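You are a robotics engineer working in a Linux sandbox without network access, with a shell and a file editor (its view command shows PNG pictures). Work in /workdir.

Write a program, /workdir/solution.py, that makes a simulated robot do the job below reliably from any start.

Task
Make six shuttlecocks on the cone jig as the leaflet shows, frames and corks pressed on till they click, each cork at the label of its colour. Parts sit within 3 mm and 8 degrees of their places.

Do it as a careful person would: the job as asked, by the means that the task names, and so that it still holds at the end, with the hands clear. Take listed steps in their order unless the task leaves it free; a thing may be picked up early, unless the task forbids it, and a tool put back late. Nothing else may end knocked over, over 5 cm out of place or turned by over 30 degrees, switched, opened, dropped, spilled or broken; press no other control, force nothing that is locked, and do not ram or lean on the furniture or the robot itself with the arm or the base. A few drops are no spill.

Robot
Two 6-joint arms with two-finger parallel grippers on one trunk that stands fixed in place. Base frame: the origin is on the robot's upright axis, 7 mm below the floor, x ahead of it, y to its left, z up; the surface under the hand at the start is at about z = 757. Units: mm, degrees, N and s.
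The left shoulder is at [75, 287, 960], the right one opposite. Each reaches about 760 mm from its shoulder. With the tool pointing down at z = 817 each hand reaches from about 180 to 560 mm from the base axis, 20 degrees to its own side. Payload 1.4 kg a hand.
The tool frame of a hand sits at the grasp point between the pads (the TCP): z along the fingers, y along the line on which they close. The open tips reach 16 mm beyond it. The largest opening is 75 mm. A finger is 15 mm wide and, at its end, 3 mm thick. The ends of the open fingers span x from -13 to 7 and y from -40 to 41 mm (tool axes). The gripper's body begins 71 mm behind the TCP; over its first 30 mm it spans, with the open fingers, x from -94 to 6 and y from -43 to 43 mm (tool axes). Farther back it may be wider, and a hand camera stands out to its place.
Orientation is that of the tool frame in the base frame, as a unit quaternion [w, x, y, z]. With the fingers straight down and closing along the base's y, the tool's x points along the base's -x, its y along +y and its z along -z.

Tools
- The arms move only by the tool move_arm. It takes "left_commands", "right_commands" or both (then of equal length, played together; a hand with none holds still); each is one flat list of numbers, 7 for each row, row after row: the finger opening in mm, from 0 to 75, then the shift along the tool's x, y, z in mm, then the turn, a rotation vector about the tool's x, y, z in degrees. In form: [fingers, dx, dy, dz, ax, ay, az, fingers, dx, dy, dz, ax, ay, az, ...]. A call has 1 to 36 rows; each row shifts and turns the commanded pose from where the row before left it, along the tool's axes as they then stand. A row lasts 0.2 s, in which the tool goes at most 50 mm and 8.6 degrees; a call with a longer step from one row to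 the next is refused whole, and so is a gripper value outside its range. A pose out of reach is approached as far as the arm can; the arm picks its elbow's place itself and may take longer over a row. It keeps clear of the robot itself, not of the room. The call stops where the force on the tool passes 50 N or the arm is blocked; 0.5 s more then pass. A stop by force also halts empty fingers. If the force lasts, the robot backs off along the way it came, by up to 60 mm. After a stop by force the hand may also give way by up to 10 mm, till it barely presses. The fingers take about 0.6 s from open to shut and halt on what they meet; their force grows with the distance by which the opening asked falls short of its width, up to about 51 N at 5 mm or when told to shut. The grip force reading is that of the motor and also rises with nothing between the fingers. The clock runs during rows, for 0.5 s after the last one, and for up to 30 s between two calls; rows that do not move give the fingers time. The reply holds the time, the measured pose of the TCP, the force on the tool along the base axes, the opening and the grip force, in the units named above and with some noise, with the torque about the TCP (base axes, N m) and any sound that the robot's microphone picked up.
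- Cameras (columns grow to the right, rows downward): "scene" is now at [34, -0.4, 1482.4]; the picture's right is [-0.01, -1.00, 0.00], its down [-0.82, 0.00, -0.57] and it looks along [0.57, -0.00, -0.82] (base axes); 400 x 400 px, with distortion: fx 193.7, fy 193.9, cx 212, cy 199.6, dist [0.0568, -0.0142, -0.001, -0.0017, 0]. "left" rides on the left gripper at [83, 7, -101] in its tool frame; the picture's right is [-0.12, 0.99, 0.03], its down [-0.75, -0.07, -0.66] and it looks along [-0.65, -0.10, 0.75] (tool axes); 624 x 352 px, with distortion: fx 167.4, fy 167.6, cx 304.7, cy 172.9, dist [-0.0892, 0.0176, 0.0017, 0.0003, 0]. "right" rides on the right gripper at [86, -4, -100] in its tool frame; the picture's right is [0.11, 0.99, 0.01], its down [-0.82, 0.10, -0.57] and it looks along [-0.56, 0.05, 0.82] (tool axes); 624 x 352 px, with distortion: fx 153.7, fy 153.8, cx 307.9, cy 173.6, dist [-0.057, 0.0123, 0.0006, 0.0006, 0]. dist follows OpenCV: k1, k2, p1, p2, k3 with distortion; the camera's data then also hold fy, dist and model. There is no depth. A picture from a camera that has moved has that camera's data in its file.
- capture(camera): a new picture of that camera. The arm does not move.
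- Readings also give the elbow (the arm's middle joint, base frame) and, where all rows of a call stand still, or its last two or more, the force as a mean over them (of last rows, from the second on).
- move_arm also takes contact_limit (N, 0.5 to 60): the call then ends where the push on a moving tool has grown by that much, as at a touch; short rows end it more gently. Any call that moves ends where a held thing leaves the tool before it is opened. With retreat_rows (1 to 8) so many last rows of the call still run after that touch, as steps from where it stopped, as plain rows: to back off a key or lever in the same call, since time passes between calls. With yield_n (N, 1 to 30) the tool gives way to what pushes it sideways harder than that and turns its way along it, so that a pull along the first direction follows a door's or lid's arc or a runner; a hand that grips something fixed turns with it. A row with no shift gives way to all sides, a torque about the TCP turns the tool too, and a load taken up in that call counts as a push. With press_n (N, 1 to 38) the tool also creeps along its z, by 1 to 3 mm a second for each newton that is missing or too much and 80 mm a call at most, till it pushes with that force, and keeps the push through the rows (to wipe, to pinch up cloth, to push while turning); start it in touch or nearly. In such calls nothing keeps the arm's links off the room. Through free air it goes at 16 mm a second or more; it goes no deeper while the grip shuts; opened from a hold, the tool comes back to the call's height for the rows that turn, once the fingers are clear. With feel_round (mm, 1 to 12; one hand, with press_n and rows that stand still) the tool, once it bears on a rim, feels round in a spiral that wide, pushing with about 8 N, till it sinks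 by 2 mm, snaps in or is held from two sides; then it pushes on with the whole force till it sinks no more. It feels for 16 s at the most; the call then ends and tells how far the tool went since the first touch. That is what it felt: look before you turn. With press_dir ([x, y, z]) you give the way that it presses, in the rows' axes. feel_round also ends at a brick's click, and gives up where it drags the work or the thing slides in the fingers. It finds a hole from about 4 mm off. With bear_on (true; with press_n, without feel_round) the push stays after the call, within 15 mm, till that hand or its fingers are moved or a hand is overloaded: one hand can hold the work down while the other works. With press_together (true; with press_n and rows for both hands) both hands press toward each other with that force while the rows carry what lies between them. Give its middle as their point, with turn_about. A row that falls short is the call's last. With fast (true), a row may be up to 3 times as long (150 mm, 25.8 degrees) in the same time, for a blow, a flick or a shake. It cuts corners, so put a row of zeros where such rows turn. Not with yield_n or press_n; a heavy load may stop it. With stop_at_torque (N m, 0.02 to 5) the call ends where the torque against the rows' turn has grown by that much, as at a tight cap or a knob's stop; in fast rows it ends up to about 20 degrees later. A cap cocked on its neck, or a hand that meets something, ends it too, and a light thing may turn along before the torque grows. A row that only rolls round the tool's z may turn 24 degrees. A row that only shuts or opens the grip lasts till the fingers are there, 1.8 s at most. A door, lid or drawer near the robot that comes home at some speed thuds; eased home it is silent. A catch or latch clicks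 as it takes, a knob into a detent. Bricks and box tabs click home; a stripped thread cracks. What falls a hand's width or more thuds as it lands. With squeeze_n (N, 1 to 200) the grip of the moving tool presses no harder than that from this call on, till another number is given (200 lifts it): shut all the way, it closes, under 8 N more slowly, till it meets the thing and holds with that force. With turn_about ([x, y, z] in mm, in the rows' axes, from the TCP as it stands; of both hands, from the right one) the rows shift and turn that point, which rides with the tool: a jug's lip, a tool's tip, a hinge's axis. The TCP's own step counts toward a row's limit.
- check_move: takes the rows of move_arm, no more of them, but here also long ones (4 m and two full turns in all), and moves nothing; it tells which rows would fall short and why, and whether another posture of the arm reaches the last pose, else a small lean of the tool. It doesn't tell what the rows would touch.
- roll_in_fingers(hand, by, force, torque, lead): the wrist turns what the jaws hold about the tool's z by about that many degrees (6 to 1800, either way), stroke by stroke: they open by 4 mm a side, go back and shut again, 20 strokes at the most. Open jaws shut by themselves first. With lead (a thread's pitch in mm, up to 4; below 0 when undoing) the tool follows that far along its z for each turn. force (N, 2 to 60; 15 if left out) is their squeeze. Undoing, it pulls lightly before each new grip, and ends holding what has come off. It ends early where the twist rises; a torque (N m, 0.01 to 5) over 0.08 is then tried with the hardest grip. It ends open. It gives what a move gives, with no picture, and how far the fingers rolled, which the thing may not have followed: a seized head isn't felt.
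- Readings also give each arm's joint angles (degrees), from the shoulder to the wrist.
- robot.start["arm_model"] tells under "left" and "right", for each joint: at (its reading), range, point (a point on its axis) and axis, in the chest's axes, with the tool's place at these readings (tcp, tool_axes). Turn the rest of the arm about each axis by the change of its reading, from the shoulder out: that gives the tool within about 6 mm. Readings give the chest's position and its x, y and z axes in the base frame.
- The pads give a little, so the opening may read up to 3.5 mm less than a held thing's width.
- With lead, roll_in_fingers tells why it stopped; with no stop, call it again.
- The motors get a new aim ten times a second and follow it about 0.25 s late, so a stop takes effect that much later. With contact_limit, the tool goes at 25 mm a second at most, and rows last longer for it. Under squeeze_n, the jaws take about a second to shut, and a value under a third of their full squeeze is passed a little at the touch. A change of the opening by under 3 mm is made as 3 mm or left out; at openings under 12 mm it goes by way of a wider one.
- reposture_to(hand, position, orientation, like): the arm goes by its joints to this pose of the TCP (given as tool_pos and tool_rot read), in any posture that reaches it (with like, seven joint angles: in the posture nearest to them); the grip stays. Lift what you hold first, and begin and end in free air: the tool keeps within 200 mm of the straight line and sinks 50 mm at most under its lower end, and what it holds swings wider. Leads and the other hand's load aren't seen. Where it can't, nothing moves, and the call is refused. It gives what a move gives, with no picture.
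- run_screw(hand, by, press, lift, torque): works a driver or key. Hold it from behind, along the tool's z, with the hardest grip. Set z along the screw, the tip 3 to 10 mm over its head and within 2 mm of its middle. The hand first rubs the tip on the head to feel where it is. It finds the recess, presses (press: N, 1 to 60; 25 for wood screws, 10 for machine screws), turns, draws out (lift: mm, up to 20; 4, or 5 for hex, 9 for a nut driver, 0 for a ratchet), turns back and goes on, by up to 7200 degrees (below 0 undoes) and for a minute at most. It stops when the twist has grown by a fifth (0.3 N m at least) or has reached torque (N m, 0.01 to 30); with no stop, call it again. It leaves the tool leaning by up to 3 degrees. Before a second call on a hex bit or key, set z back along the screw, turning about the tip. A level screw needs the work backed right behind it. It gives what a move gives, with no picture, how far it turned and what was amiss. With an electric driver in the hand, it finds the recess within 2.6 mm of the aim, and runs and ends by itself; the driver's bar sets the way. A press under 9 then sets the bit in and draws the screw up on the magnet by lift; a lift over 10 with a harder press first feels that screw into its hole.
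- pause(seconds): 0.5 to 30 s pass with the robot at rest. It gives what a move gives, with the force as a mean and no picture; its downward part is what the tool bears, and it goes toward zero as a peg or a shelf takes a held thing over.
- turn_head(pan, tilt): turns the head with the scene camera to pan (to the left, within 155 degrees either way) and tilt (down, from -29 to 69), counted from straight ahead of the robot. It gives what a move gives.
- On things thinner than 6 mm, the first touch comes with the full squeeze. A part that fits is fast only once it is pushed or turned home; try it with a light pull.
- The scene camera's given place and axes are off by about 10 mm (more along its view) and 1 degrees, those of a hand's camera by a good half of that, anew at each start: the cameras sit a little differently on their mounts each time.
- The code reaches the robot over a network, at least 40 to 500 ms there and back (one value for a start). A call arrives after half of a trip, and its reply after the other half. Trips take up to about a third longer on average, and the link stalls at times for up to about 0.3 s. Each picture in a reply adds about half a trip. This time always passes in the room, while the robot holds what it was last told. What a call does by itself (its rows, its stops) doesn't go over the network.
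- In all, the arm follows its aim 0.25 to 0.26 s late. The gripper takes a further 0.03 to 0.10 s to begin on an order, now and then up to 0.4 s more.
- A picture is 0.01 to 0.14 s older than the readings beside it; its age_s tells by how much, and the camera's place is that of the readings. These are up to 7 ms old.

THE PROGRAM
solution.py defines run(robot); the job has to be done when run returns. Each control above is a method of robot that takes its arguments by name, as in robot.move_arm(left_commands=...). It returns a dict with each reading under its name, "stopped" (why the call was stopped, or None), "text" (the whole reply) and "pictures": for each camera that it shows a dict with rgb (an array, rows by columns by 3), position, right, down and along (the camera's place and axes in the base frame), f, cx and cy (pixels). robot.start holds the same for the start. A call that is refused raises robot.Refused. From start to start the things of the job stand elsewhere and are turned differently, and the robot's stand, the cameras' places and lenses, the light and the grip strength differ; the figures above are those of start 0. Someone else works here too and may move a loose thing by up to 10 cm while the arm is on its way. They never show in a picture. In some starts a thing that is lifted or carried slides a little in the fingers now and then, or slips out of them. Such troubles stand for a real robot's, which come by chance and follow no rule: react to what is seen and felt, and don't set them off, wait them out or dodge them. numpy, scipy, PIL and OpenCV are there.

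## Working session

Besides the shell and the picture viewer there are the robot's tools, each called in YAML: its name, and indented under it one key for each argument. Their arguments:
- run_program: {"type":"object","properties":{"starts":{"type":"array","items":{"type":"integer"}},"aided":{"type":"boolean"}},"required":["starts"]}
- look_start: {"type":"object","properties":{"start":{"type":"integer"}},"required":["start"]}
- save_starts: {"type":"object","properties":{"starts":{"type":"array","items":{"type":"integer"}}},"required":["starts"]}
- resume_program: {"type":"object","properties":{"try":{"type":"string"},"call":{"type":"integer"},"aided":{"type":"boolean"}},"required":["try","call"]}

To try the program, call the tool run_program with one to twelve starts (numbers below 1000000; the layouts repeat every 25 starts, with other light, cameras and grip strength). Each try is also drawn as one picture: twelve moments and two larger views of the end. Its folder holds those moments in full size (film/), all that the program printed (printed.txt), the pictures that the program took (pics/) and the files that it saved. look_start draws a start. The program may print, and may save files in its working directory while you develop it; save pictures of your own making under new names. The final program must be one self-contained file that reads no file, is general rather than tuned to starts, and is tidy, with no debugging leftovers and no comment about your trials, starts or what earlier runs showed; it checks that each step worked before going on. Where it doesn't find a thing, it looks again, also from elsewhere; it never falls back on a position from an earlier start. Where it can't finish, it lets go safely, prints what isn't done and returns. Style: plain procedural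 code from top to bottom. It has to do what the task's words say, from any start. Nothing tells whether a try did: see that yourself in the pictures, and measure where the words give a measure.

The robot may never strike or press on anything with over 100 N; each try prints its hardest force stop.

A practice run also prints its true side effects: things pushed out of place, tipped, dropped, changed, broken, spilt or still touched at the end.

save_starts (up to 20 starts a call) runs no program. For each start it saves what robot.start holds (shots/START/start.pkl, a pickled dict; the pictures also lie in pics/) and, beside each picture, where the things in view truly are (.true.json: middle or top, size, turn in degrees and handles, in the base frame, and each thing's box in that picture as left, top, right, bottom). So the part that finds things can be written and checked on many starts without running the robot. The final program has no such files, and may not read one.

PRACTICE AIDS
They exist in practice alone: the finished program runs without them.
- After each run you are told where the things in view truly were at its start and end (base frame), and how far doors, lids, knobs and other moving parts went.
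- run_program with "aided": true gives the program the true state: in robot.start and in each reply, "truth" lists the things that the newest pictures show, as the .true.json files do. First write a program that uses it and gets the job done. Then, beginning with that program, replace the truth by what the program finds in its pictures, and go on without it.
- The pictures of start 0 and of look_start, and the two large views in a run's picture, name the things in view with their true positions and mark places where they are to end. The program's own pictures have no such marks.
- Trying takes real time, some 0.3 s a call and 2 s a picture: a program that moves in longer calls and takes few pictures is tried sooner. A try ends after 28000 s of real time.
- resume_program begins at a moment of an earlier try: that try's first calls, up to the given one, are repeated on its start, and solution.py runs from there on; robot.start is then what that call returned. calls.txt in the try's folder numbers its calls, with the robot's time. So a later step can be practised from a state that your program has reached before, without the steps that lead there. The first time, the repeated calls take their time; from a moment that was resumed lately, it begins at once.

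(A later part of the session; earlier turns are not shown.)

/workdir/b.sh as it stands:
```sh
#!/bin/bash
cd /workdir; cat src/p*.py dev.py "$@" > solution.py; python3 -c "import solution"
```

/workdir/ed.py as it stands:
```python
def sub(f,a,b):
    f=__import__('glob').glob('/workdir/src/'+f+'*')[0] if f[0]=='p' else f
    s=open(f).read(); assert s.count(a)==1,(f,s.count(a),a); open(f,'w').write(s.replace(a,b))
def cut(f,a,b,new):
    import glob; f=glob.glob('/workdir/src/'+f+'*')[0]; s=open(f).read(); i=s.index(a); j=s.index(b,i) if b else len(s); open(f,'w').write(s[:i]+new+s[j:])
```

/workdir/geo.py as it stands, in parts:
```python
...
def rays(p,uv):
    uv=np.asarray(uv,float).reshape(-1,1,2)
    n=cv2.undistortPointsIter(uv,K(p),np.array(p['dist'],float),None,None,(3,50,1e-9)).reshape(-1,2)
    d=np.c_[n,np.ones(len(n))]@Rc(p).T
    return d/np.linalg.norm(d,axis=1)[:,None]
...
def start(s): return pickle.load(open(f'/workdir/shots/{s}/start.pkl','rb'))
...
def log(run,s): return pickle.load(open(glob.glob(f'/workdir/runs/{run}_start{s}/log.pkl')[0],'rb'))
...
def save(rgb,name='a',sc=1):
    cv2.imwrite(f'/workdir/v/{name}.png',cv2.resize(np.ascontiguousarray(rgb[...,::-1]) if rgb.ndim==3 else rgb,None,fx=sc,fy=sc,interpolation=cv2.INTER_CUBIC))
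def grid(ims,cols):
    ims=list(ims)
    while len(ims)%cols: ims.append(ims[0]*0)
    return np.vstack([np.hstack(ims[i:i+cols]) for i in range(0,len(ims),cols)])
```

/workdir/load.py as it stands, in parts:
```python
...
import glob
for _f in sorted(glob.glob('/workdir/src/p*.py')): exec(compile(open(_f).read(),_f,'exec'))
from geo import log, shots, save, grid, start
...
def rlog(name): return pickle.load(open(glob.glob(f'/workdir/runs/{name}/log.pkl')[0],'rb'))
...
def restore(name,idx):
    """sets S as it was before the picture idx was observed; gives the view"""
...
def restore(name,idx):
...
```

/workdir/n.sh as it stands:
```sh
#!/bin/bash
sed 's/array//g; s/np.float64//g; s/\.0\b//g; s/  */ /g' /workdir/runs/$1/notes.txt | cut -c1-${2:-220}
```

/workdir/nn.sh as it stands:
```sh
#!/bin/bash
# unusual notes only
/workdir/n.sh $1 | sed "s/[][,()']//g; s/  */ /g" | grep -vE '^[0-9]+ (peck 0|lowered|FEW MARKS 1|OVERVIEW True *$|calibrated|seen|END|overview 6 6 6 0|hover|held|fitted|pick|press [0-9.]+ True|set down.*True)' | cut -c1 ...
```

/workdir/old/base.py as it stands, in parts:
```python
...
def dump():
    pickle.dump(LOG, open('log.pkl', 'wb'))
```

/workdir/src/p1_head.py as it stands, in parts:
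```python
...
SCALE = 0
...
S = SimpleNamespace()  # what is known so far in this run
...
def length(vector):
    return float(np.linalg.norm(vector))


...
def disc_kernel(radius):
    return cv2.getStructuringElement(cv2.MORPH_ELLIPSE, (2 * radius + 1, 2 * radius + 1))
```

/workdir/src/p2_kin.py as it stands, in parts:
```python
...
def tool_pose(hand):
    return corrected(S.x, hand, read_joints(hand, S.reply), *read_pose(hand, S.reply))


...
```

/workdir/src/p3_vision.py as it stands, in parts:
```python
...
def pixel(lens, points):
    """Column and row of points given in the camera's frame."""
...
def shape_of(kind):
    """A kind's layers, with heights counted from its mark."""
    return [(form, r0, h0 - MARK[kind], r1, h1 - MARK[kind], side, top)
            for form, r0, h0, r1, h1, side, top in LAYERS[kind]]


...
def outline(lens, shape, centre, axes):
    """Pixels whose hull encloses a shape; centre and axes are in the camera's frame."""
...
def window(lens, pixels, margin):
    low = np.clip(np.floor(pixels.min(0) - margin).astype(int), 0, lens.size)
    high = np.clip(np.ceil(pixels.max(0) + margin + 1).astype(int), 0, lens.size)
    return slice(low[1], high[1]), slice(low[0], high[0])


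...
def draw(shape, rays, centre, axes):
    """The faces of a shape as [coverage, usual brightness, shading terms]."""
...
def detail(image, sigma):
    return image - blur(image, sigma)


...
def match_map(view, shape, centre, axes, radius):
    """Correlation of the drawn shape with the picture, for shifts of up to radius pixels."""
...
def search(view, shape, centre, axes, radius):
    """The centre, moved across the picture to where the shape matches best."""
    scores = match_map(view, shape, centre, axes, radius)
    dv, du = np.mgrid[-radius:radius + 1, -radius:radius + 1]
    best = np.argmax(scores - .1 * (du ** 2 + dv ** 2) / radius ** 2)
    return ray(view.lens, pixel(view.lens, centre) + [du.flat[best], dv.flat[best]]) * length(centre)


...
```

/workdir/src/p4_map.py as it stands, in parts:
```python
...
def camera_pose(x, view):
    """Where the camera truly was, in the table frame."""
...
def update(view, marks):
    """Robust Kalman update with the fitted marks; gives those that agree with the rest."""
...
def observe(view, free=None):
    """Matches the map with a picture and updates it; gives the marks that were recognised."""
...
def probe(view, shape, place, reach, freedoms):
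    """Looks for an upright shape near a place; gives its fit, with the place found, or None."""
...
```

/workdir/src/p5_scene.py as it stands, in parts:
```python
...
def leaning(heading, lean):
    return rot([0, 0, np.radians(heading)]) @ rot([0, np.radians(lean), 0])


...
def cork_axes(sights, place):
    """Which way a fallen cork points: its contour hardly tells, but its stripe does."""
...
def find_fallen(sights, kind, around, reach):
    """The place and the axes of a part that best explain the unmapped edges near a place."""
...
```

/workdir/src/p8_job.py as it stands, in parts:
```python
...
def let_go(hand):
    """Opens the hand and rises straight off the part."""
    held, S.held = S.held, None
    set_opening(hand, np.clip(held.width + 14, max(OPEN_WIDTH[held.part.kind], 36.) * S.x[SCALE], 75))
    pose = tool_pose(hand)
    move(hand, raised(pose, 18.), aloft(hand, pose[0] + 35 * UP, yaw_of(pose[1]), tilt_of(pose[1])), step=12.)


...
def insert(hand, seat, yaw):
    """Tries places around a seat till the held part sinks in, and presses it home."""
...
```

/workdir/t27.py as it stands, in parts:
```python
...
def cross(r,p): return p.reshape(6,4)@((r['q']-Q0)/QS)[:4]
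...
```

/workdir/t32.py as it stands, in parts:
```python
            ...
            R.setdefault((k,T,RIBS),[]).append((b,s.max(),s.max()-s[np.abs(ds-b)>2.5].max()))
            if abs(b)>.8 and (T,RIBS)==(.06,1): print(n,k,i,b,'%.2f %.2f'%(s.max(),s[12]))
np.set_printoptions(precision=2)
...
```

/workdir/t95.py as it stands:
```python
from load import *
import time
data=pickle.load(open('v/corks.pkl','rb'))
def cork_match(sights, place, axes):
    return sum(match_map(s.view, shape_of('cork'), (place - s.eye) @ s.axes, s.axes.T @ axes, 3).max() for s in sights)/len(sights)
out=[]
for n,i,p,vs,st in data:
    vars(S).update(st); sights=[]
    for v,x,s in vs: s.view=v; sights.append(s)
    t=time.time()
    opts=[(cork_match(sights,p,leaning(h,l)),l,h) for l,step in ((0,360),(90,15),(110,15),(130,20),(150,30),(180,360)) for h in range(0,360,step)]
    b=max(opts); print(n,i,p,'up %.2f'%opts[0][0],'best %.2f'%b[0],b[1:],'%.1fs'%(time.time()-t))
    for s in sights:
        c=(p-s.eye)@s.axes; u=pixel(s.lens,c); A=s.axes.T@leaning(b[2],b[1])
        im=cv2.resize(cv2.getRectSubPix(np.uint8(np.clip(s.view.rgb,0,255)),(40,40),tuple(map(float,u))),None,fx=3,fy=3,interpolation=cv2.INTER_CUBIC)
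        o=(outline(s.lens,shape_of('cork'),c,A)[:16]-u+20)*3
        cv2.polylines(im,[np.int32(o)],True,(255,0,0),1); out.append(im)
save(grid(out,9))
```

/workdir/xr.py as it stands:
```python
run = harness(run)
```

```bash
cd /workdir && cat > t97.py <<'EOF'
from load import *
import re,sys
def say(*a): pass
res=[];ims=[]
for d in sorted(glob.glob('runs/0'+sys.argv[1]+'_*')):
    n=os.path.basename(d)
    if not os.path.exists(d+'/notes.txt'): continue
    ids=restore(n,None)
    for l in open(d+'/notes.txt'):
        m=re.match(r'\[(\d+)\] pick cork \w+ \d+ \[(.*?)\]',l)
        if not m: continue
        i,p=int(m[1]),np.array(m[2].split(),float)
        best=None
        for j in [j for j in ids if j<=i][-5:][::-1]:
            v=restore(n,j)
            if v.camera=='scene' or S.held: break
            z=tool_pose(v.camera)[0]
            if length(z[:2]-p)>70: break
            best=j
            if z[2]>55: break
        if best is None: continue
        v=restore(n,best); observe(v)
        mt=probe(v,shape_of('cork'),np.r_[p,12*S.x[SCALE]],5,3)
        if not mt: continue
        eye,axes=camera_pose(S.x,v)
        sc=[match_map(v,shape_of('cork'),mt.centre,axes.T@leaning(h,l),3).max() for l in (0,90,110,130,150,170) for h in range(0,360,15 if l else 360)]
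        u=pixel(v.lens,mt.centre)
        im=cv2.resize(cv2.getRectSubPix(np.uint8(np.clip(v.rgb,0,255)),(80,80),tuple(map(float,u))),None,fx=1.5,fy=1.5,interpolation=cv2.INTER_CUBIC)
        res.append((max(sc[1:])-sc[0],sc[0],n,best,mt.score,im))
pickle.dump(res,open('v/up%s.pkl'%sys.argv[2],'wb'))
EOF
(timeout 560 python3 t97.py '3[689]' a & timeout 560 python3 t97.py '4[0234]' b; wait) 2>&1 | tail -3
python3 - <<'EOF'
import sys; sys.path.insert(0,'/workdir')
from load import *
res=sorted(pickle.load(open('v/upa.pkl','rb'))+pickle.load(open('v/upb.pkl','rb')),key=lambda r:-r[0])
print(len(res),np.percentile([r[0] for r in res],[5,50,90,95]).round(2))
out=[]
for r in res[:27]:
    cv2.putText(r[5],'%.2f %.2f'%r[:2],(2,10),0,.4,(255,255,0)); cv2.putText(r[5],r[2][1:3]+r[2][-4:]+' %d'%r[3],(2,115),0,.4,(255,255,0)); out.append(r[5])
save(grid(out,9))
EOF
```

```text
436 [-0.12 -0.02  0.02  0.03]
```

View /workdir/v/a.png

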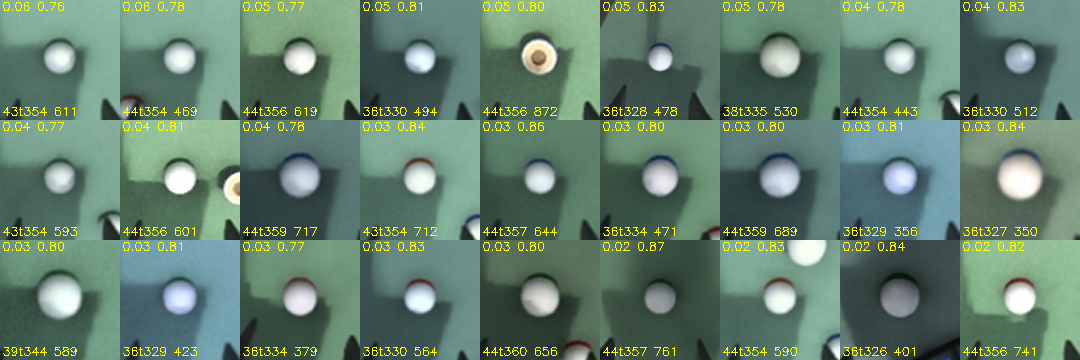

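```bash
cd /workdir && python3 - <<'EOF'
s=open('t97.py').read()
s=s.replace("        sc=[match_map","        v.bright=detail(v.rgb.min(2),4)\n        sc=[match_map")
s=s.replace("        res.append((max(sc[1:])-sc[0],sc[0],n,best,mt.score,im))","""        area=window(v.lens,outline(v.lens,shape_of('cork'),mt.centre,axes.T),3)
        dome=cv2.erode(np.uint8(draw(shape_of('cork'),v.lens.rays[area],mt.centre,axes.T)[-1][0]>.9),disc_kernel(1))>0
        px=v.rgb[area][dome]; tint=np.log((px[:,0]+5)/(px[:,2]+5))
        res.append((max(sc[1:])-sc[0],sc[0],n,best,mt.score,im,tint.std()))""")
open('t97.py','w').write(s)
s=open('t95.py').read()
s=s.replace("s.view=v;","v.bright=detail(v.rgb.min(2),4); s.view=v;")
open('t95.py','w').write(s)
EOF
(timeout 560 python3 t97.py '3[689]' a & timeout 560 python3 t97.py '4[0234]' b; wait) 2>&1 | tail -3; python3 t95.py | cut -c1-80
python3 - <<'EOF'
import sys; sys.path.insert(0,'/workdir')
from load import *
res=pickle.load(open('v/upa.pkl','rb'))+pickle.load(open('v/upb.pkl','rb'))
for k in (0,6):
    print([(round(float(r[k]),3),r[2][1:3]+r[2][-4:],r[3]) for r in sorted(res,key=lambda r:-r[k])[:10]])
EOF
```

```text
038_start335 593 [515.6  57.4  28.7] up 0.68 best 0.68 (0, 0) 0.2s
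038_start336 791 [414.5  50.   26. ] up 0.70 best 0.76 (90, 75) 0.2s
038_start336 800 [414.6  50.6  27. ] up 0.88 best 0.88 (0, 0) 0.2s
038_start339 675 [418.8  58.   28.3] up 0.49 best 0.52 (90, 90) 0.2s
038_start339 684 [416.8  58.2  28.2] up 0.79 best 0.79 (0, 0) 0.2s
039_start337 687 [470.9  -5.5  27.3] up 0.35 best 0.71 (90, 120) 0.2s
039_start337 729 [438.3 -29.3  19.1] up 0.19 best 0.48 (110, 0) 0.3s
039_start337 745 [444.  -20.2  25.4] up 0.36 best 0.58 (90, 0) 0.2s
039_start341 719 [440.6  14.4  22.8] up 0.47 best 0.53 (90, 60) 0.2s
039_start341 728 [442.   17.7  26.6] up 0.80 best 0.80 (0, 0) 0.2s
040_start342 776 [505.3  99.5  27.7] up 0.45 best 0.71 (130, 220) 0.2s
040_start342 830 [504.  100.5  27.9] up 0.45 best 0.72 (130, 220) 0.2s
042_start351 677 [468.7 -33.8  27.6] up 0.56 best 0.60 (90, 225) 0.2s
043_start337 684 [395.6  -9.   29.6] up 0.55 best 0.57 (90, 75) 0.2s
043_start337 695 [397.   -7.4  25.8] up 0.63 best 0.63 (0, 0) 0.2s
043_start353 728 [471.6 -11.2  24.5] up 0.71 best 0.71 (90, 135) 0.2s
043_start353 739 [470.7  -8.3  27.1] up 0.80 best 0.80 (0, 0) 0.2s
043_start354 769 [339.1  89.8  15.4] up 0.33 best 0.74 (110, 345) 0.2s
043_start354 807 [317.7  78.9  19.6] up 0.41 best 0.67 (130, 340) 0.2s
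043_start354 845 [317.7  81.4  18.5] up 0.35 best 0.60 (130, 340) 0.2s
[(0.131, '44t356', 872), (0.062, '43t354', 611), (0.061, '44t354', 469), (0.053, '44t356', 1103), (0.052, '44t356', 619), (0.048, '36t330', 494), (0.046, '43t354', 712), (0.046, '36t328', 478), (0.045, '38t335', 530), (0.042, '44t354', 443)]
[(0.199, '44t356', 1103), (0.181, '44t356', 1093), (0.17, '44t356', 1083), (0.14, '44t356', 872), (0.114, '44t356', 991), (0.058, '36t329', 423), (0.055, '36t329', 356), (0.044, '36t330', 564), (0.042, '42t348', 1292), (0.042, '36t327', 471)]
```

```bash
cd /workdir && sed -n 1,45p src/p4_map.py && cat > e25.py <<'EOF'
from ed import sub, cut
sub('p4', '''def identify(view, part):
''', '''def shows_base(view, centre):
    """Whether a cork shows its tan base where its white dome should be."""
    red, _, blue = view.rgb[np.linalg.norm(np.cross(view.lens.rays, centre), axis=2) < 10 * S.x[SCALE]].T + 5
    return len(red) > 9 and np.log(red / blue).std() > .085


def identify(view, part):
''')
sub('p4', '''            rise = abs(match.place[2] - place[2]) if match else np.inf
''', '''            if not match or kind == 'cork' and S.dropped and shows_base(view, match.centre):
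                continue
            rise = abs(match.place[2] - place[2])
''')
sub('p8', "    S.stale = S.amiss = True\n    let_go(hand)\n", "    S.stale = S.amiss = S.dropped = True\n    let_go(hand)\n")
sub('p5', "    return SimpleNamespace(lens=view.lens, bright=view.bright, eye=eye, axes=axes, slopes=slopes)\n",
 "    return SimpleNamespace(lens=view.lens, rgb=view.rgb, bright=detail(view.rgb.min(2), 4), eye=eye, axes=axes,\n                           slopes=slopes)\n")
sub('p5', '''        return .1 * (axes[2, 2] > .9) + np.mean([
''', '''        return (-.1 if toppled else .1) * (axes[2, 2] > .9) + np.mean([
''')
sub('p5', '''    return max((leaning(*angles) for''', '''    toppled = sum(shows_base(sight, (place - sight.eye) @ sight.axes) for sight in sights) > 1
    return max((leaning(*angles) for''')
EOF
python3 e25.py; python3 - <<'EOF'
s=open('t97.py').read()
s=s.replace("px=v.rgb[area][dome];","px=v.rgb[np.linalg.norm(np.cross(v.lens.rays, mt.centre), axis=2) < 10 * S.x[SCALE]];")
open('t97.py','w').write(s)
EOF
(timeout 560 python3 t97.py '3[689]' a & timeout 560 python3 t97.py '4[0234]' b; wait) 2>&1 | tail -3
python3 - <<'EOF'
import sys; sys.path.insert(0,'/workdir')
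from load import *
res=pickle.load(open('v/upa.pkl','rb'))+pickle.load(open('v/upb.pkl','rb'))
print([(round(float(r[6]),3),r[2][1:3]+r[2][-4:],r[3]) for r in sorted(res,key=lambda r:-r[6])[:9]])
for n,i,p,vs,st in pickle.load(open('v/corks.pkl','rb')):
    vars(S).update(st); sights=[]
    for v,x,s in vs: s.rgb=v.rgb; s.bright=detail(v.rgb.min(2),4); sights.append(s)
    print(n[1:3]+n[-4:],i,[int(shows_base(s,(p-s.eye)@s.axes)) for s in sights],cork_axes(sights,p)[:,2].round(1),end='; ')
EOF
```

```text
# ---------------------------------------------------------------- the map

def prior_spread():
    arm = np.r_[14, 7, 6, np.radians([.4, 1.2, 1.]), np.radians([1, .8, .8, 3.5, 3, 3]),
                np.radians([.25, .3, .3]), .5, .35, .4, np.radians([.2, .2, .2]), play_spread()]
    sigma = np.r_[.06, 12, 20, 20, .1, 8, 8, 15, np.radians([1, 1, 1]), arm, arm, [.6] * 12, [30] * 2 * MOST_PARTS]
    return np.diag(sigma ** 2)


def play_spread():
    return np.radians([.12, .07, .07, .12, .12, .15])


def begin(robot):
    S.robot, S.reply = robot, robot.start
    S.held = S.busy = None
    S.lens, S.mount, S.clicks = {}, {}, 0
    S.opening, S.astray = dict.fromkeys(HANDS, 75.), dict.fromkeys(HANDS, False)
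    S.aim = {hand: read_pose(hand, S.reply) for hand in HANDS}
    for hand, (place, axes) in S.aim.items():
        picture = robot.start['pictures'][hand]
        S.mount[hand] = axes.T @ (picture['position'] - place), axes.T @ camera_axes(picture)


def clear_map():
    S.P = prior_spread()
    S.x = np.zeros(len(S.P))
    S.x[[SCALE, TABLE]] = 1., 750.
    for hand in HANDS:
        S.x[ARM[hand]][SAG] = np.radians([.4, .2, .4])
    S.last_joints = {hand: np.zeros(6) for hand in HANDS}
    S.label_hues = {column: np.zeros(3) for column in CONE_COLUMNS}
    spots = (slice(at, at + 2) for at in range(FIRST_SPOT, len(S.x), 2))
    S.seats = [SimpleNamespace(row=row, column=column, level=0, seen=0, failures=0, spot=next(spots))
               for row in CONE_ROWS for column in CONE_COLUMNS]
    S.spots, S.parts, S.strays, S.leaflet = list(spots), [], [], None
    S.stale = S.amiss = False  # whether a part may have moved, and whether one may have fallen


def camera_axes(picture):
    return np.array([picture['right'], picture['down'], picture['along']], float).T


def capture(camera):
    picture = S.robot.capture(camera=camera)['pictures'][camera]
[(0.199, '44t356', 1103), (0.173, '44t356', 1093), (0.155, '44t356', 1083), (0.133, '44t356', 872), (0.096, '44t356', 991), (0.059, '36t329', 423), (0.058, '36t329', 356), (0.045, '36t330', 564), (0.039, '44t358', 663)]
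38t335 593 [0, 0, 0] [0. 0. 1.]; 38t336 791 [0, 0, 0] [0. 0. 1.]; 38t336 800 [0, 0, 0] [0. 0. 1.]; 38t339 675 [0, 0, 0] [0. 0. 1.]; 38t339 684 [0, 0, 0] [0. 0. 1.]; 39t337 687 [1, 1, 1] [-0.5  0.9  0. ]; 39t337 729 [1, 1, 1] [ 0.9  0.  -0.3]; 39t337 745 [1, 1, 1] [1. 0. 0.]; 39t341 719 [0, 1, 0] [0. 0. 1.]; 39t341 728 [0, 0, 0] [0. 0. 1.]; 40t342 776 [1, 1, 1] [-0.5 -0.5 -0.6]; 40t342 830 [1, 1, 1] [-0.5 -0.5 -0.6]; 42t351 677 [0, 0, 0] [0. 0. 1.]; 43t337 684 [0, 0, 0] [0. 0. 1.]; 43t337 695 [0, 0, 0] [0. 0. 1.]; 43t353 728 [0, 0, 0] [0. 0. 1.]; 43t353 739 [0, 0, 0] [0. 0. 1.]; 43t354 769 [1, 1, 1] [ 0.9 -0.2 -0.3]; 43t354 807 [1, 1, 1] [ 0.7 -0.4 -0.6]; 43t354 845 [1, 1, 1] [ 0.7 -0.4 -0.6]; 
```

```bash
cd /workdir && cat > e26.py <<'EOF'
from ed import sub, cut
sub('p4', '''def shows_base(view, centre):
    """Whether a cork shows its tan base where its white dome should be."""''', '''def toppled(view, centre):
    """Whether a cork shows its stripe or its tan base where its white dome should be."""''')
sub('p4', "shows_base(view, match.centre)", "toppled(view, match.centre)")
sub('p4', "    S.lens, S.mount, S.clicks = {}, {}, 0\n", "    S.lens, S.mount, S.clicks, S.dropped = {}, {}, 0, False\n")
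cut('p5', "def cork_axes(", "def find_fallen(", '''def cork_axes(sights, place):
    """Which way a toppled cork points: its contour hardly tells, but its stripe does."""
    def likeness(axes):
        return sum(match_map(sight, shape_of('cork'), (place - sight.eye) @ sight.axes, sight.axes.T @ axes, 3).max()
                   for sight in sights)

    return max((leaning(*angles) for angles in product(range(0, 360, 15), range(90, 180, 20))), key=likeness)


''')
sub('p5', "    if kind == 'cork':\n        best.axes", "    if kind == 'cork' and sum(toppled(sight, (best.place - sight.eye) @ sight.axes) for sight in sights) > 1:\n        best.axes")
EOF
python3 e26.py; cat > xdrop2.py <<'EOF'
DROP_AT = {"crown": (), "frame": (), "cork": (2, 5)}
if abs(1) and False: pass
_begin = begin
def begin(robot):
    _begin(robot)
    t = robot.start.get('truth') or []
    if any(abs(x['middle'][0] - 344) < 1.5 and abs(x['middle'][1] + 229) < 1.5 for x in t if 'middle' in x):
        DROP_AT.update({"crown": (4,), "frame": (3,), "cork": (1, 3, 5, 7)})
EOF
python3 -c "
from load import *
print(rlog('044_start356')[0][2]['truth'][:1] if isinstance(rlog('044_start356')[0][2]['truth'],list) else str(rlog('044_start356')[0][2]['truth'])[:300])"; ./b.sh xdrop.py xdrop2.py xr.py && echo built
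```

```text
[{'name': 'feather crown', 'centre': [344.0, -229.0, 764.0], 'size': [62.0, 62.0, 39.0], 'yaw': -80.0, 'tilt': 0, 'foot_top_z': [745.0, 784.0]}]
built
```

```bash
cd /workdir && sed -i "s/'middle'/'centre'/g" xdrop2.py && ./b.sh xdrop.py xdrop2.py xr.py && echo built
```

```text
built
```

run_program:
  starts: [356,361,362,363]
  aided: true

```text
start 356: the program ran to its end; ended at 1649 s after 845 calls; force stops 0; side effects: none; picture: runs/045_start356/film.png
truly, at the start (base frame, mm): feather crown middle [344.0, -229.0, 764.0], turned -80.0 degrees; feather crown middle [330.0, 277.0, 764.0], turned -169.0 degrees; feather crown middle [408.0, 246.0, 764.0], turned -140.0 degrees; feather crown middle [442.0, 348.0, 764.0], turned 11.0 degrees; feather crown middle [516.0, 305.0, 764.0], turned -144.0 degrees; feather crown middle [471.0, -198.0, 764.0], turned -158.0 degrees; nylon frame middle [275.0, -27.0, 765.0], turned 143.0 degrees; green-striped cork middle [498.0, -313.0, 756.0], turned -125.0 degrees; nylon frame middle [303.0, -133.0, 765.0], turned -94.0 degrees; green-striped cork middle [336.0, -367.0, 756.0], turned 103.0 degrees; nylon frame middle [403.0, -144.0, 765.0], turned -67.0 degrees; blue-striped cork middle [422.0, -317.0, 756.0], turned 162.0 degrees; nylon frame middle [326.0, 103.0, 765.0], turned 160.0 degrees; blue-striped cork middle [634.0, -322.0, 756.0], turned 151.0 degrees; nylon frame middle [553.0, -151.0, 765.0], turned -148.0 degrees; red-striped cork middle [499.0, -491.0, 756.0], turned 43.0 degrees
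truly, at the end (base frame, mm): feather crown middle [436.0, -57.0, 779.0], turned -62.0 degrees; feather crown middle [532.0, 30.0, 779.0], turned 170.0 degrees; feather crown middle [443.0, 36.0, 779.0], turned -162.0 degrees; feather crown middle [451.0, 128.0, 779.0], turned -17.0 degrees; feather crown middle [537.0, 122.0, 779.0], turned -165.0 degrees; feather crown middle [525.0, -63.0, 779.0], turned -150.0 degrees; nylon frame middle [443.0, 36.0, 814.0], turned 170.0 degrees; green-striped cork middle [291.0, -63.0, 756.0], turned -74.0 degrees; nylon frame middle [451.0, 128.0, 814.0], turned -58.0 degrees; green-striped cork middle [537.0, 122.0, 840.0], turned -142.0 degrees; nylon frame middle [436.0, -57.0, 814.0], turned -59.0 degrees; blue-striped cork middle [422.0, -317.0, 756.0], turned 162.0 degrees; nylon frame middle [537.0, 122.0, 814.0], turned 176.0 degrees; blue-striped cork middle [532.0, 30.0, 840.0], turned -172.0 degrees; nylon frame middle [525.0, -63.0, 814.0], turned -141.0 degrees; red-striped cork middle [454.0, -531.0, 756.0], turned -36.0 degrees
Not done: the far cone at the red label lacks its cork.
Not done: the near cone at the green label lacks its cork.
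Not done: the near cone at the blue label lacks its cork.
Not done: the near cone at the red label lacks its cork.

start 361: the program ran to its end; ended at 1762 s after 674 calls; force stops 0; side effects: none; picture: runs/045_start361/film.png
truly, at the start (base frame, mm): feather crown middle [530.0, -193.0, 762.0], turned -136.0 degrees; feather crown middle [585.0, 270.0, 762.0], turned -133.0 degrees; feather crown middle [610.0, -181.0, 762.0], turned -167.0 degrees; feather crown middle [423.0, 412.0, 762.0], turned -5.0 degrees; feather crown middle [440.0, 335.0, 762.0], turned -145.0 degrees; feather crown middle [595.0, 390.0, 762.0], turned -135.0 degrees; nylon frame middle [341.0, -72.0, 762.0], turned -58.0 degrees; green-striped cork middle [577.0, -297.0, 754.0], turned -179.0 degrees; nylon frame middle [382.0, -209.0, 762.0], turned 42.0 degrees; green-striped cork middle [461.0, -279.0, 754.0], turned -100.0 degrees; nylon frame middle [586.0, -100.0, 762.0], turned -53.0 degrees; blue-striped cork middle [389.0, -384.0, 754.0], turned -170.0 degrees; nylon frame middle [448.0, -148.0, 762.0], turned 63.0 degrees; blue-striped cork middle [518.0, -384.0, 754.0], turned 137.0 degrees; nylon frame middle [352.0, 318.0, 762.0], turned -177.0 degrees; red-striped cork middle [664.0, -367.0, 754.0], turned 156.0 degrees
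truly, at the end (base frame, mm): feather crown middle [476.0, -15.0, 776.0], turned -143.0 degrees; feather crown middle [556.0, 173.0, 776.0], turned -150.0 degrees; feather crown middle [565.0, -11.0, 776.0], turned -149.0 degrees; feather crown middle [468.0, 170.0, 776.0], turned -62.0 degrees; feather crown middle [473.0, 77.0, 776.0], turned -177.0 degrees; feather crown middle [560.0, 81.0, 776.0], turned -167.0 degrees; nylon frame middle [468.0, 170.0, 811.0], turned -47.0 degrees; green-striped cork middle [468.0, 170.0, 837.0], turned -67.0 degrees; nylon frame middle [476.0, -15.0, 811.0], turned 60.0 degrees; green-striped cork middle [556.0, 173.0, 837.0], turned -18.0 degrees; nylon frame middle [565.0, -11.0, 811.0], turned -45.0 degrees; blue-striped cork middle [560.0, 81.0, 837.0], turned -129.0 degrees; nylon frame middle [473.0, 77.0, 811.0], turned 85.0 degrees; blue-striped cork middle [473.0, 77.0, 837.0], turned -170.0 degrees; nylon frame middle [556.0, 173.0, 811.0], turned 166.0 degrees; red-striped cork middle [565.0, -11.0, 837.0], turned -168.0 degrees

start 362: the program ran to its end; ended at 1213 s after 573 calls; force stops 0; side effects: none; picture: runs/045_start362/film.png
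truly, at the start (base frame, mm): feather crown middle [414.0, 243.0, 768.0], turned -161.0 degrees; feather crown middle [294.0, 144.0, 768.0], turned 63.0 degrees; feather crown middle [305.0, 333.0, 768.0], turned -126.0 degrees; feather crown middle [658.0, 326.0, 768.0], turned -31.0 degrees; feather crown middle [538.0, 284.0, 768.0], turned -24.0 degrees; feather crown middle [654.0, -297.0, 768.0], turned 160.0 degrees; nylon frame middle [305.0, -67.0, 769.0], turned -127.0 degrees; green-striped cork middle [272.0, -237.0, 760.0], turned -64.0 degrees; nylon frame middle [291.0, -186.0, 769.0], turned 86.0 degrees; green-striped cork middle [420.0, -357.0, 760.0], turned -57.0 degrees; nylon frame middle [527.0, 367.0, 769.0], turned -16.0 degrees; blue-striped cork middle [419.0, -446.0, 760.0], turned 65.0 degrees; nylon frame middle [472.0, -254.0, 769.0], turned 167.0 degrees; blue-striped cork middle [269.0, -288.0, 760.0], turned -49.0 degrees; nylon frame middle [567.0, -73.0, 769.0], turned 128.0 degrees; red-striped cork middle [315.0, -454.0, 760.0], turned 121.0 degrees
truly, at the end (base frame, mm): feather crown middle [503.0, 120.0, 782.0], turned -173.0 degrees; feather crown middle [417.0, 128.0, 782.0], turned 72.0 degrees; feather crown middle [399.0, -53.0, 782.0], turned -177.0 degrees; feather crown middle [485.0, -62.0, 782.0], turned -79.0 degrees; feather crown middle [408.0, 37.0, 782.0], turned -58.0 degrees; feather crown middle [494.0, 29.0, 782.0], turned -165.0 degrees; nylon frame middle [503.0, 120.0, 817.0], turned -93.0 degrees; green-striped cork middle [503.0, 120.0, 842.0], turned -21.0 degrees; nylon frame middle [399.0, -53.0, 817.0], turned 97.0 degrees; green-striped cork middle [417.0, 128.0, 842.0], turned 4.0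 degrees; nylon frame middle [417.0, 128.0, 817.0], turned -51.0 degrees; blue-striped cork middle [494.0, 29.0, 842.0], turned 127.0 degrees; nylon frame middle [485.0, -62.0, 817.0], turned -170.0 degrees; blue-striped cork middle [408.0, 37.0, 842.0], turned -66.0 degrees; nylon frame middle [494.0, 29.0, 817.0], turned 142.0 degrees; red-striped cork middle [399.0, -53.0, 842.0], turned -169.0 degrees

start 363: the program ran to its end; ended at 2610 s after 1130 calls; force stops 2, the hardest at 61 N; side effects: none; picture: runs/045_start363/film.png
truly, at the start (base frame, mm): feather crown middle [261.0, 22.0, 759.0], turned -91.0 degrees; feather crown middle [595.0, -160.0, 759.0], turned 15.0 degrees; feather crown middle [367.0, 308.0, 759.0], turned -11.0 degrees; feather crown middle [277.0, 414.0, 759.0], turned 3.0 degrees; feather crown middle [279.0, 307.0, 759.0], turned -153.0 degrees; feather crown middle [503.0, 391.0, 759.0], turned -127.0 degrees; nylon frame middle [284.0, -64.0, 759.0], turned -112.0 degrees; green-striped cork middle [488.0, -223.0, 751.0], turned 155.0 degrees; nylon frame middle [315.0, -124.0, 759.0], turned 12.0 degrees; green-striped cork middle [500.0, -142.0, 751.0], turned 22.0 degrees; nylon frame middle [463.0, -78.0, 759.0], turned -13.0 degrees; blue-striped cork middle [457.0, -278.0, 751.0], turned 17.0 degrees; nylon frame middle [376.0, -125.0, 759.0], turned 151.0 degrees; blue-striped cork middle [397.0, -281.0, 751.0], turned -121.0 degrees; nylon frame middle [540.0, -60.0, 759.0], turned 46.0 degrees; red-striped cork middle [353.0, -213.0, 751.0], turned 102.0 degrees
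truly, at the end (base frame, mm): feather crown middle [398.0, 273.0, 765.0], turned -52.0 degrees; feather crown middle [411.0, 10.0, 773.0], turned 42.0 degrees; feather crown middle [496.0, 19.0, 773.0], turned -46.0 degrees; feather crown middle [402.0, 100.0, 773.0], turned -45.0 degrees; feather crown middle [477.0, 199.0, 773.0], turned -180.0 degrees; feather crown middle [488.0, 109.0, 773.0], turned -163.0 degrees; nylon frame middle [477.0, 199.0, 808.0], turned -67.0 degrees; green-striped cork middle [477.0, 199.0, 832.0], turned -115.0 degrees; nylon frame middle [397.0, 280.0, 799.0], turned 48.0 degrees; green-striped cork middle [400.0, 313.0, 753.0], turned -88.0 degrees; nylon frame middle [411.0, 10.0, 808.0], turned 0.0 degrees; blue-striped cork middle [488.0, 109.0, 832.0], turned 101.0 degrees; nylon frame middle [496.0, 19.0, 808.0], turned 170.0 degrees; blue-striped cork middle [402.0, 100.0, 832.0], turned -75.0 degrees; nylon frame middle [402.0, 100.0, 808.0], turned 64.0 degrees; red-striped cork middle [496.0, 19.0, 832.0], turned 122.0 degrees
Not done: the near cone at the green label lacks its crown, frame, cork.
```

```bash
cd /workdir && ./nn.sh 045_start356 70 | awk '$1>400' | grep -v "FALLEN. cork 0.[0-2]" | sed -E 's/([0-9]{2,})\.[0-9]*/\1/g' | head -90 | paste -sd';' | cut -c1-3300; echo; echo; ./n.sh 045_start363 | sed "s/[][,()']//g; s/  */ /g" | grep -v "hover\|held\|FALLEN. [a-z]* 0.[0-2]\| seen" | awk '/pick cork/{f=1} f' | cut -c1-70 | head -100| paste -sd';' | cut -c1-4000
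```

```text
439 SLID 3.00;477 STOP staged drop 4;477 LOST cork staged drop 4;485 overview 0 0 4 0;494 FALLEN? cork 0.56 387 45 26 0. 0. 100;503 FALLEN cork 0.79 387 45 26 0. 0. 100;513 TAKE right 27 -1.65 -0.00 28 25 1. 0.9 -0.5;526 overview 0 0 5 0;583 STOP staged drop 5;583 LOST cork staged drop 5;591 overview 0 0 4 0;591 INSPECT cork 535 -144 0 1;594 NOT THERE cork 535 -144;597 overview 0 0 3 1;606 FALLEN? cork 0.78 529 -142 23 48 12 -86;613 TAKE right 4.82 -16 0.13 52 26 -1. -1.3 -3.5;617 REACH;618 HEARD : thud;619 REACH;620 set down 540 -400 15 False;621 REACH;622 REACH;623 REACH;624 overview 0 0 2 0;624 INSPECT cork 548 -155 0 1;625 REACH;626 REACH;627 STOP stopped in row 3 right hand: the arm was blocked; the command;628 STOP stopped in row 4 right hand: the arm was blocked; the command;629 REACH;630 REACH;642 REACH;643 REACH;644 REACH;646 REACH;647 REACH;648 REACH;650 REACH;651 REACH;652 REACH;653 FALLEN? cork 0.34 582 -47 9. 0. 0. 100;654 REACH;655 REACH;656 REACH;658 REACH;659 REACH;660 REACH;662 REACH;663 REACH;664 REACH;665 FALLEN cork 0.34 587 -60 10 0. 0. 100;666 REACH;667 REACH;668 REACH;669 SURROUNDINGS 13;669 overview 4 0 6 0;669 INSPECT cork 461 -527 0 9;670 REACH;671 REACH;672 REACH;672 INSPECT cork 433 -521 0 8;673 REACH;674 REACH;675 REACH;675 INSPECT cork 246 -390 0 7;676 REACH;677 REACH;678 REACH;678 INSPECT crown 389 -324 0 6;679 REACH;680 REACH;681 REACH;681 INSPECT crown 465 -181 0 5;682 REACH;683 REACH;684 REACH;684 INSPECT crown 433 -229 0 4;685 REACH;686 REACH;687 REACH;687 INSPECT cork 399 -283 0 3;688 REACH;689 REACH;690 REACH;690 INSPECT cork 339 -346 0 2;691 REACH;692 REACH;693 REACH;693 INSPECT crown 291 -363 0 1;694 REACH


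307 pick cork right 12 491. -217.7 off -2.6 -0.4 -1.9;316 lowered -0.7 -1. -0.1;319 set down 260. -20. 0. True;325 pick cork right 12 502.1 -137.4 off -0.8 1.3 -0.7;334 lowered -1.7 -1.1 0.7;337 set down 340. -120. 0. True;345 pick cork left 12 259.2 -21.3 off 0.7 1.7 -1.1;355 peck 0 -1.2 -0. 2.3;361 press 24.00 True -3.8 2. -7.3 0.78 -0.74 22.74 0.00 None;364 fitted cork 45.00 95.00;373 FEW MARKS 1 False;375 FEW MARKS 1 False;377 FEW MARKS 1 False;379 FEW MARKS 1 False;380 pick cork right 36 662. -143.3 off -2.7 0.2 -1.3;386 REACH;390 REACH;398 lowered -0.6 -1. -0.1;401 set down 260. -20. 0. True;409 pick cork left 16 257.9 -21.3 off -1.4 1.9 -1.3;415 STOP staged drop 4;415 LOST cork staged drop 4;418 OVERVIEW True ;423 overview 0 0 5 0;423 INSPECT cork 338.1 -35.8 0 1;436 pick cork right 24 355.8 -208.1 off -2.6 -0.2 -0.9;446 peck 0 -1. -0.4 1.3;451 press 21.00 True -5.5 -1.9 -9.7 None 0.00 None;454 fitted cork 45.00 -95.00;461 pick cork right 12 460.4 -273. off -1.8 -0.4 -1.1;470 lowered -1.7 -2.6 0.3;473 set down 260. 0. 0. True;481 pick cork left 12 258.7 -2.8 off -1. 3.1 -0.9;493 peck 0 -0.2 0.4 5.8;497 peck 1 -1.8 0.8 2.6;503 press 24.00 True -2.7 1.6 -8.5 1.51 -0.89 22.26 0.00 None;506 fitted cork 45.00 0.00;515 pick cork left 12 338.1 -120.8 off -1.1 2.1 -1.7;521 STOP staged drop 11;521 LOST cork staged drop 11;524 OVERVIEW True ;528 overview 0 0 2 0;537 FALLEN? cork 0.55 458. 168.4 25.9 0. 0. 100.;546 FALLEN cork 0.56 456.8 168.6 28. 0. 0. 100.;554 TAKE left 3.88 -101.91 -0.01 4 22.10 -1.2 1.5 -3.6;562 lowered -1.5 0.2 4.8;565 set down 400. 320. 0.1 False;565 OVERVIEW True ;568 overview 0 0 3 0;568 INSPECT cork 400. 321. 0 1;571 NOT THERE cork 400. 321.;571 OVERVIEW True ;574 overview 0 0 2 1;583 FALLEN? cork 0.56 399. 316.6 15.9 -0. -94. -34.2;586 HELD BACK 5.5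 -1.9 16. ;587 FEW MARKS 0 False;588 HELD BACK 5.9 -2. 16.1;588 TAKE left -34.27 -88.39 0.02 52 42.10 5.7 -24.3 49.2;590 OVERVIEW True ;594 overview 0 0 3 0;594 INSPECT cork 400.4 321.2 0 1;597 NOT THERE cork 400.4 321.2;597 OVERVIEW True ;600 overview 0 0 2 1;609 FALLEN? cork 0.56 398.8 316.7 16.3 -0. -94. -34.2;612 HELD BACK 5.3 -1.9 15. ;613 FEW MARKS 0 False;614 HELD BACK 5.9 -2. 15.3;614 TAKE left -33.97 -88.58 0.02 52 42.10 5.6 -24.3 48.3;616 OVERVIEW True ;620 overview 0 0 3 0;620 INSPECT cork 400.3 321. 0 1;623 NOT THERE cork 400.3 321. ;623 OVERVIEW True ;626 overview 0 0 2 1;635 FALLEN? cork 0.55 399.1 316.6 16.3 -0. -94. -34.2;638 HELD BACK 6.3 -2.4 15.2;639 FEW MARKS 0 False;640 HELD BACK 6.4 -2. 15.4;640 TAKE left -33.90 -88.72 0.02 52 42.40 6.2 -24.4 48.4;642 OVERVIEW True ;646 overview 0 0 3 0;646 INSPECT cork 400.4 321.1 0 1;649 NOT THERE cork 400.4 321.1;649 OVERVIEW True ;652 overview 0 0 2 1;661 FALLEN? cork 0.54 399.1 316.3 15.9 -0. -94. -34.2;664 HELD BACK 5.4 -1.8 15.6;665 FEW MARKS 0 False;666 HELD BACK 6.1 -1.9 15.9;666 TAKE left -34.08 -88.73 0.02 52 42.10 5.9 -24.2 49. ;668 OVERVIEW True ;672 overview 0 0 3 0;672 INSPECT cork 400.2 320.9 0 1;675 NOT THERE cork 400.2 320.9;675 OVERVIEW True ;678 overview 0 0 2 1;687 FALLEN? cork 0.56 399.4 316.5 16.2 -0. -94. -34.2;690 HELD BACK 4.9 -1.4 15.1;691 FEW MARKS 0 False
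```

```bash
cd /workdir && cat src/p2_kin.py | sed -n 1,102p; cat > t98.py <<'EOF'
from load import *
import re
L=rlog('045_start356')
print({k:np.round(v,0).tolist() for k,v in [(i,j['range']) for i,j in enumerate(L[0][2]['arm_model']['right']['joints'])]} if 'joints' in L[0][2]['arm_model']['right'] else L[0][2]['arm_model']['right'].keys())
for i in list(range(606,634))+[643,700]:
    n,kw,d=L[i]
    if n!='move_arm': continue
    h='right' if 'right_commands' in kw else 'left'
    t=re.search(r'[^\n]*(out of reach|stopped)[^\n]*',d['text'])
    print(i,h,len(kw[h+'_commands'])//7,np.round(d[h+'_joint angles']),np.round(d[h+'_tool_pos']),t[0][:170] if t else '')
L=rlog('045_start363')
for i in range(583,591):
    n,kw,d=L[i]
    if n!='move_arm': continue
    h='right' if 'right_commands' in kw else 'left'
    print(i,h,len(kw[h+'_commands'])//7,np.round(d[h+'_joint angles']),np.round(d[h+'_tool_pos']),np.round(d[h+'_contact_force']),np.round(d[h+'_elbow']))
EOF
python3 t98.py;  ./n.sh 045_start363 | sed "s/[][,()']//g; s/  */ /g" | awk '$1>720' | grep -v "hover\|held\|FALLEN\| seen\|OVERV\|overv\|INSPECT\|NOT THERE\|FEW\|HELD BACK\|TAKE left -3" | cut -c1-70 | head -50| paste -sd';' | cut -c1-2000
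```

```text
# ---------------------------------------------------------------- kinematics

def shoulder(hand):
    return np.array([60., 300. * SIDE[hand], SHOULDER_HEIGHT])


def tool_axes(yaw, tilt):
    """Fingers down and leaning by tilt toward the bearing yaw, closing on a level line."""
    return rot([0, 0, np.radians(yaw)]) @ rot([0, np.radians(180 - tilt), 0])


def bearing(hand, point):
    way = point[:2] - shoulder(hand)[:2]
    return np.degrees(np.arctan2(way[1], way[0]))


def chain(hand, q):
    """For six joint angles in radians: the joints' pivots and axes, and the tool's pose."""
    swing = rot([0, 0, q[0]])
    upper = swing @ rot([0, q[1], 0])
    fore = upper @ rot([0, q[2] - np.pi / 2, 0])
    wrist = fore @ rot([0, q[3] - np.pi / 2, 0])
    flange = wrist @ rot([q[4], 0, 0]) @ rot([0, 0, q[5]])
    pivots = np.cumsum([shoulder(hand), 20 * swing[:, 0], UPPER_ARM * upper[:, 2], fore @ FOREARM,
                        -WRIST * wrist[:, 2], np.zeros(3)], 0)
    hinges = np.array([UP, swing[:, 1], swing[:, 1], swing[:, 1], wrist[:, 0], flange[:, 2]])
    return pivots, hinges, pivots[-1] + flange @ WRIST_TO_TCP, flange @ FLIP


def forward(hand, q):
    return chain(hand, q)[2:]


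def jacobian(hand, q, point):
    """How a point that rides on the tool shifts, and how the tool turns, with each joint."""
    pivots, hinges = chain(hand, q)[:2]
    return np.hstack([np.cross(hinges, point - pivots), hinges]).T


def inverse(hand, place, axes):
    """Joint angles for a tool pose in the base frame, and the reach left over."""
    flange = axes @ FLIP
    w = place - flange @ WRIST_TO_TCP - shoulder(hand)
    swing = np.arctan2(w[1], w[0])
    m = rot([0, 0, -swing]) @ flange
    pitch = np.arctan2(m[0, 2], m[2, 2])
    out, up = np.hypot(w[0], w[1]) - 20 + WRIST * np.sin(pitch), w[2] + WRIST * np.cos(pitch)
    fore, span = length(FOREARM), np.hypot(out, up)
    bend = np.arccos(np.clip((span ** 2 - UPPER_ARM ** 2 - fore ** 2) / (2 * UPPER_ARM * fore), -1, 1))
    lift = np.arctan2(out, up) - np.arctan2(fore * np.sin(bend), UPPER_ARM + fore * np.cos(bend))
    elbow = bend + STRAIGHT_ELBOW
    q = np.array([swing, lift, elbow, pitch + np.pi - lift - elbow,
                  -np.arcsin(np.clip(m[1, 2], -1, 1)), np.arctan2(m[1, 0], m[1, 1])])
    return q, UPPER_ARM + fore - span


def read_joints(hand, reply):
    a = reply[hand + '_joint angles']
    side = SIDE[hand]
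    return np.radians([-side * a[0], a[1], a[3], a[4], side * (a[5] - 90), side * a[6]])


def read_pose(hand, reply):
    w, x, y, z = reply[hand + '_tool_rot']
    return np.array(reply[hand + '_tool_pos'], float), Rotation.from_quat([x, y, z, w]).as_matrix()


def joint_errors(x, hand, q):
    """By how much the true joint angles differ from the readings q."""
    errors = x[ARM[hand]]
    loads = np.array([np.sin(q[1]), np.cos(q[1] + q[2] - np.pi / 2) - 1, np.sin(q[1] + q[2] + q[3])])
    trim = np.linalg.lstsq(jacobian(hand, q, shoulder(hand)), errors[BASE], rcond=None)[0]
    trim *= TRIM_LIMIT / max(TRIM_LIMIT, np.abs(trim).max())
    return errors[JOINTS] + errors[PLAY] + np.r_[0, errors[SAG] * loads, 0, 0] + trim


def corrected(x, hand, q, place, axes):
    """The true tool pose in the table frame, for a pose as it is read at the joint angles q."""
    read_place, read_axes = forward(hand, q)
    true_place, true_axes = forward(hand, q + joint_errors(x, hand, q))
    return place - read_place + true_place - x[TABLE] * UP, true_axes @ read_axes.T @ axes


def joints_for(hand, place, axes):
    """The joint readings at which the tool truly has a pose, and the reach left over."""
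    true_q, spare = inverse(hand, place + S.x[TABLE] * UP, axes)
    q = true_q.copy()
    for _ in range(5):
        q[2] = max(q[2], STRAIGHT_ELBOW + .05)
        q = true_q - joint_errors(S.x, hand, q)
    return q, spare


def as_read(hand, place, axes):
    """What the readings will say when the tool truly has this pose in the table frame."""
    return forward(hand, joints_for(hand, place, axes)[0])


def tool_pose(hand):
    return corrected(S.x, hand, read_joints(hand, S.reply), *read_pose(hand, S.reply))


dict_keys(['at', 'range', 'point', 'axis', 'slides', 'tcp', 'tool_axes'])
607 right 2 [ 15.  38.   0.  70.  57.  80. -37.] [ 503. -178.  902.] 
608 right 30 [15. 58.  0. 55. 59. 84. 14.] [ 519. -149.  819.] 
610 right 15 [15. 57.  0. 56. 59. 84. 13.] [ 518. -148.  819.] 
611 right 16 [15. 61.  0. 58. 53. 84. 14.] [ 520. -145.  779.] 
612 right 3 [15. 62.  0. 58. 53. 83. 14.] [ 520. -145.  776.] 
613 right 3 [15. 62.  0. 58. 53. 83. 14.] [ 520. -144.  776.] 
615 right 7 [15. 60.  0. 51. 62. 83. 14.] [ 521. -146.  823.] 
616 right 5 [18. 54.  0. 43. 72. 92. 15.] [ 522. -145.  898.] 
617 right 36 [ 11.  51.   0.  70.  84. 157. 117.] [ 488. -355.  882.] right hand out of reach, approached as far as the arm can: row 33 (row 33: joint 6 at its end (1 is at the shoulder); short by 2.0 mm and 4.0 degrees)
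618 right 3 [ 11.  51.   0.  71.  84. 157. 116.] [ 487. -355.  882.] 
619 right 36 [ 17.  50.   0.  79.  84. 164. 117.] [ 467. -329.  876.] right hand out of reach, approached as far as the arm can: row 11 (row 11: joint 6 at its end (1 is at the shoulder); short by 2.0 mm and 4.0 degrees)
621 right 36 [ 22.  53.   0.  86.  85. 167. 118.] [ 441. -313.  851.] right hand out of reach, approached as far as the arm can: row 5 (row 5: joint 6 at its end (1 is at the shoulder); short by 2.0 mm and 4.0 degrees)
622 right 33 [ 25.  53.   0.  91.  82. 169. 118.] [ 429. -303.  839.] right hand out of reach, approached as far as the arm can: row 4 (row 4: joint 6 at its end (1 is at the shoulder); short by 4.0 mm and 8.0 degrees)
623 right 36 [ 27.  54.   0.  95.  80. 171. 117.] [ 417. -298.  829.] right hand out of reach, approached as far as the arm can: row 4 (row 4: joint 6 at its end (1 is at the shoulder); short by 3.0 mm and 8.0 degrees)
625 right 36 [ 30.  59.   0.  98.  87. 172. 116.] [ 386. -297.  817.] right hand out of reach, approached as far as the arm can: row 5 (row 5: joint 4, 6 at its end (1 is at the shoulder); short by 1.0 mm and 6.0 degrees)
626 right 32 [ 33.  61.   0. 104.  88. 171. 116.] [ 355. -296.  808.] right hand out of reach, approached as far as the arm can: row 4 (row 4: joint 4, 6 at its end (1 is at the shoulder); short by 2.0 mm and 7.0 degrees)
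627 right 36 [ 36.  61.   0. 107.  87. 170. 115.] [ 337. -293.  805.] stopped in row 3 (right hand): the arm was blocked; the commanded pose is now the measured one
628 right 36 [ 38.  61.   0. 110.  87. 169. 117.] [ 322. -292.  807.] stopped in row 4 (right hand): the arm was blocked; the commanded pose is now the measured one
629 right 29 [ 43.  61.   0. 117.  86. 167. 115.] [ 289. -297.  813.] right hand out of reach, approached as far as the arm can: row 2 (row 2: the arm would meet the robot's body; short by 6.0 mm and 1.0 degrees)
630 right 36 [ 43.  61.   0. 117.  86. 167. 115.] [ 289. -297.  813.] right hand out of reach, approached as far as the arm can: row 1 (row 1: the arm would meet the robot's body; short by 17.0 mm and 4.0 degrees)
631 left 2 [ -7. -26.   0. 108.  73.  88.  -2.] [ 260.  320. 1057.] 
632 left 32 [ 21.  33.   0.  80.  53.  78. -37.] [462. 135. 898.] 
643 right 29 [ 43.  61.   0. 117.  86. 167. 115.] [ 289. -297.  813.] right hand out of reach, approached as far as the arm can: row 1 (row 1: the arm would meet the robot's body; short by 18.0 mm and 4.0 degrees)
700 left 5 [ -7. -27.   0.  97.  60.  88.  -1.] [ 327.  329. 1149.] 
584 left 2 [  2.   5.   0. 118.  42.  99.  36.] [369. 291. 895.] [ 2. -1.  1.] [ 105.  299. 1223.]
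585 left 36 [ 23.  40.   0. 104.  48. 119. -66.] [403. 280. 809.] [-0.  0.  8.] [ 233.  225. 1163.]
586 left 6 [ 23.  40.   0. 104.  48. 119. -66.] [403. 281. 809.] [ 1. -2.  9.] [ 234.  226. 1163.]
588 left 15 [ 23.  40.   0. 104.  48. 120. -66.] [403. 281. 809.] [ 1. -1.  7.] [ 234.  226. 1163.]
589 left 3 [ 23.  40.   0. 104.  48. 120. -66.] [403. 280. 809.] [ 0. -2.  8.] [ 234.  226. 1163.]
590 left 2 [ 23.  40.   0. 104.  48. 120. -66.] [403. 280. 809.] [-0. -2.  8.] [ 234.  226. 1163.]
762 pick cork right 20 400.3 -277. off -2.6 -0.4 -1.2;772 peck 0 -0.9 0.2 1.6;778 press 24.00 True -5.9 -2.9 -9.7 2.06 2.53 24.48 0.00 None;781 fitted cork -45.00 0.00;788 pick cork right 12 338.5 -36.1 off -0.9 -1.2 -0.8;800 peck 0 -0.7 -0.2 5.1;808 peck 1 -0.9 0.5 5. ;814 peck 2 -0.5 0.5 1.1;820 press 24.00 True -4.5 -1.4 -8.4 1.05 0.34 22.76 0.00 None;823 fitted cork -45.00 -95.00;824 SEARCH cork;836 SEARCH cork;846 SEARCH cork;926 STOP stopped in row 29 left hand: the force on the tool passed its;933 STOP stopped in row 2 left hand: the force on the tool passed its ;935 TAKE left -22.50 -92.23 -0.07 52 42.40 7.3 -22.2 27.7;1080 SEARCH cork;1096 SEARCH cork;1106 SEARCH cork;1126 SEEN -45.00 95.00 2 None 0 0;1128 END 2315.21 258.43
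```

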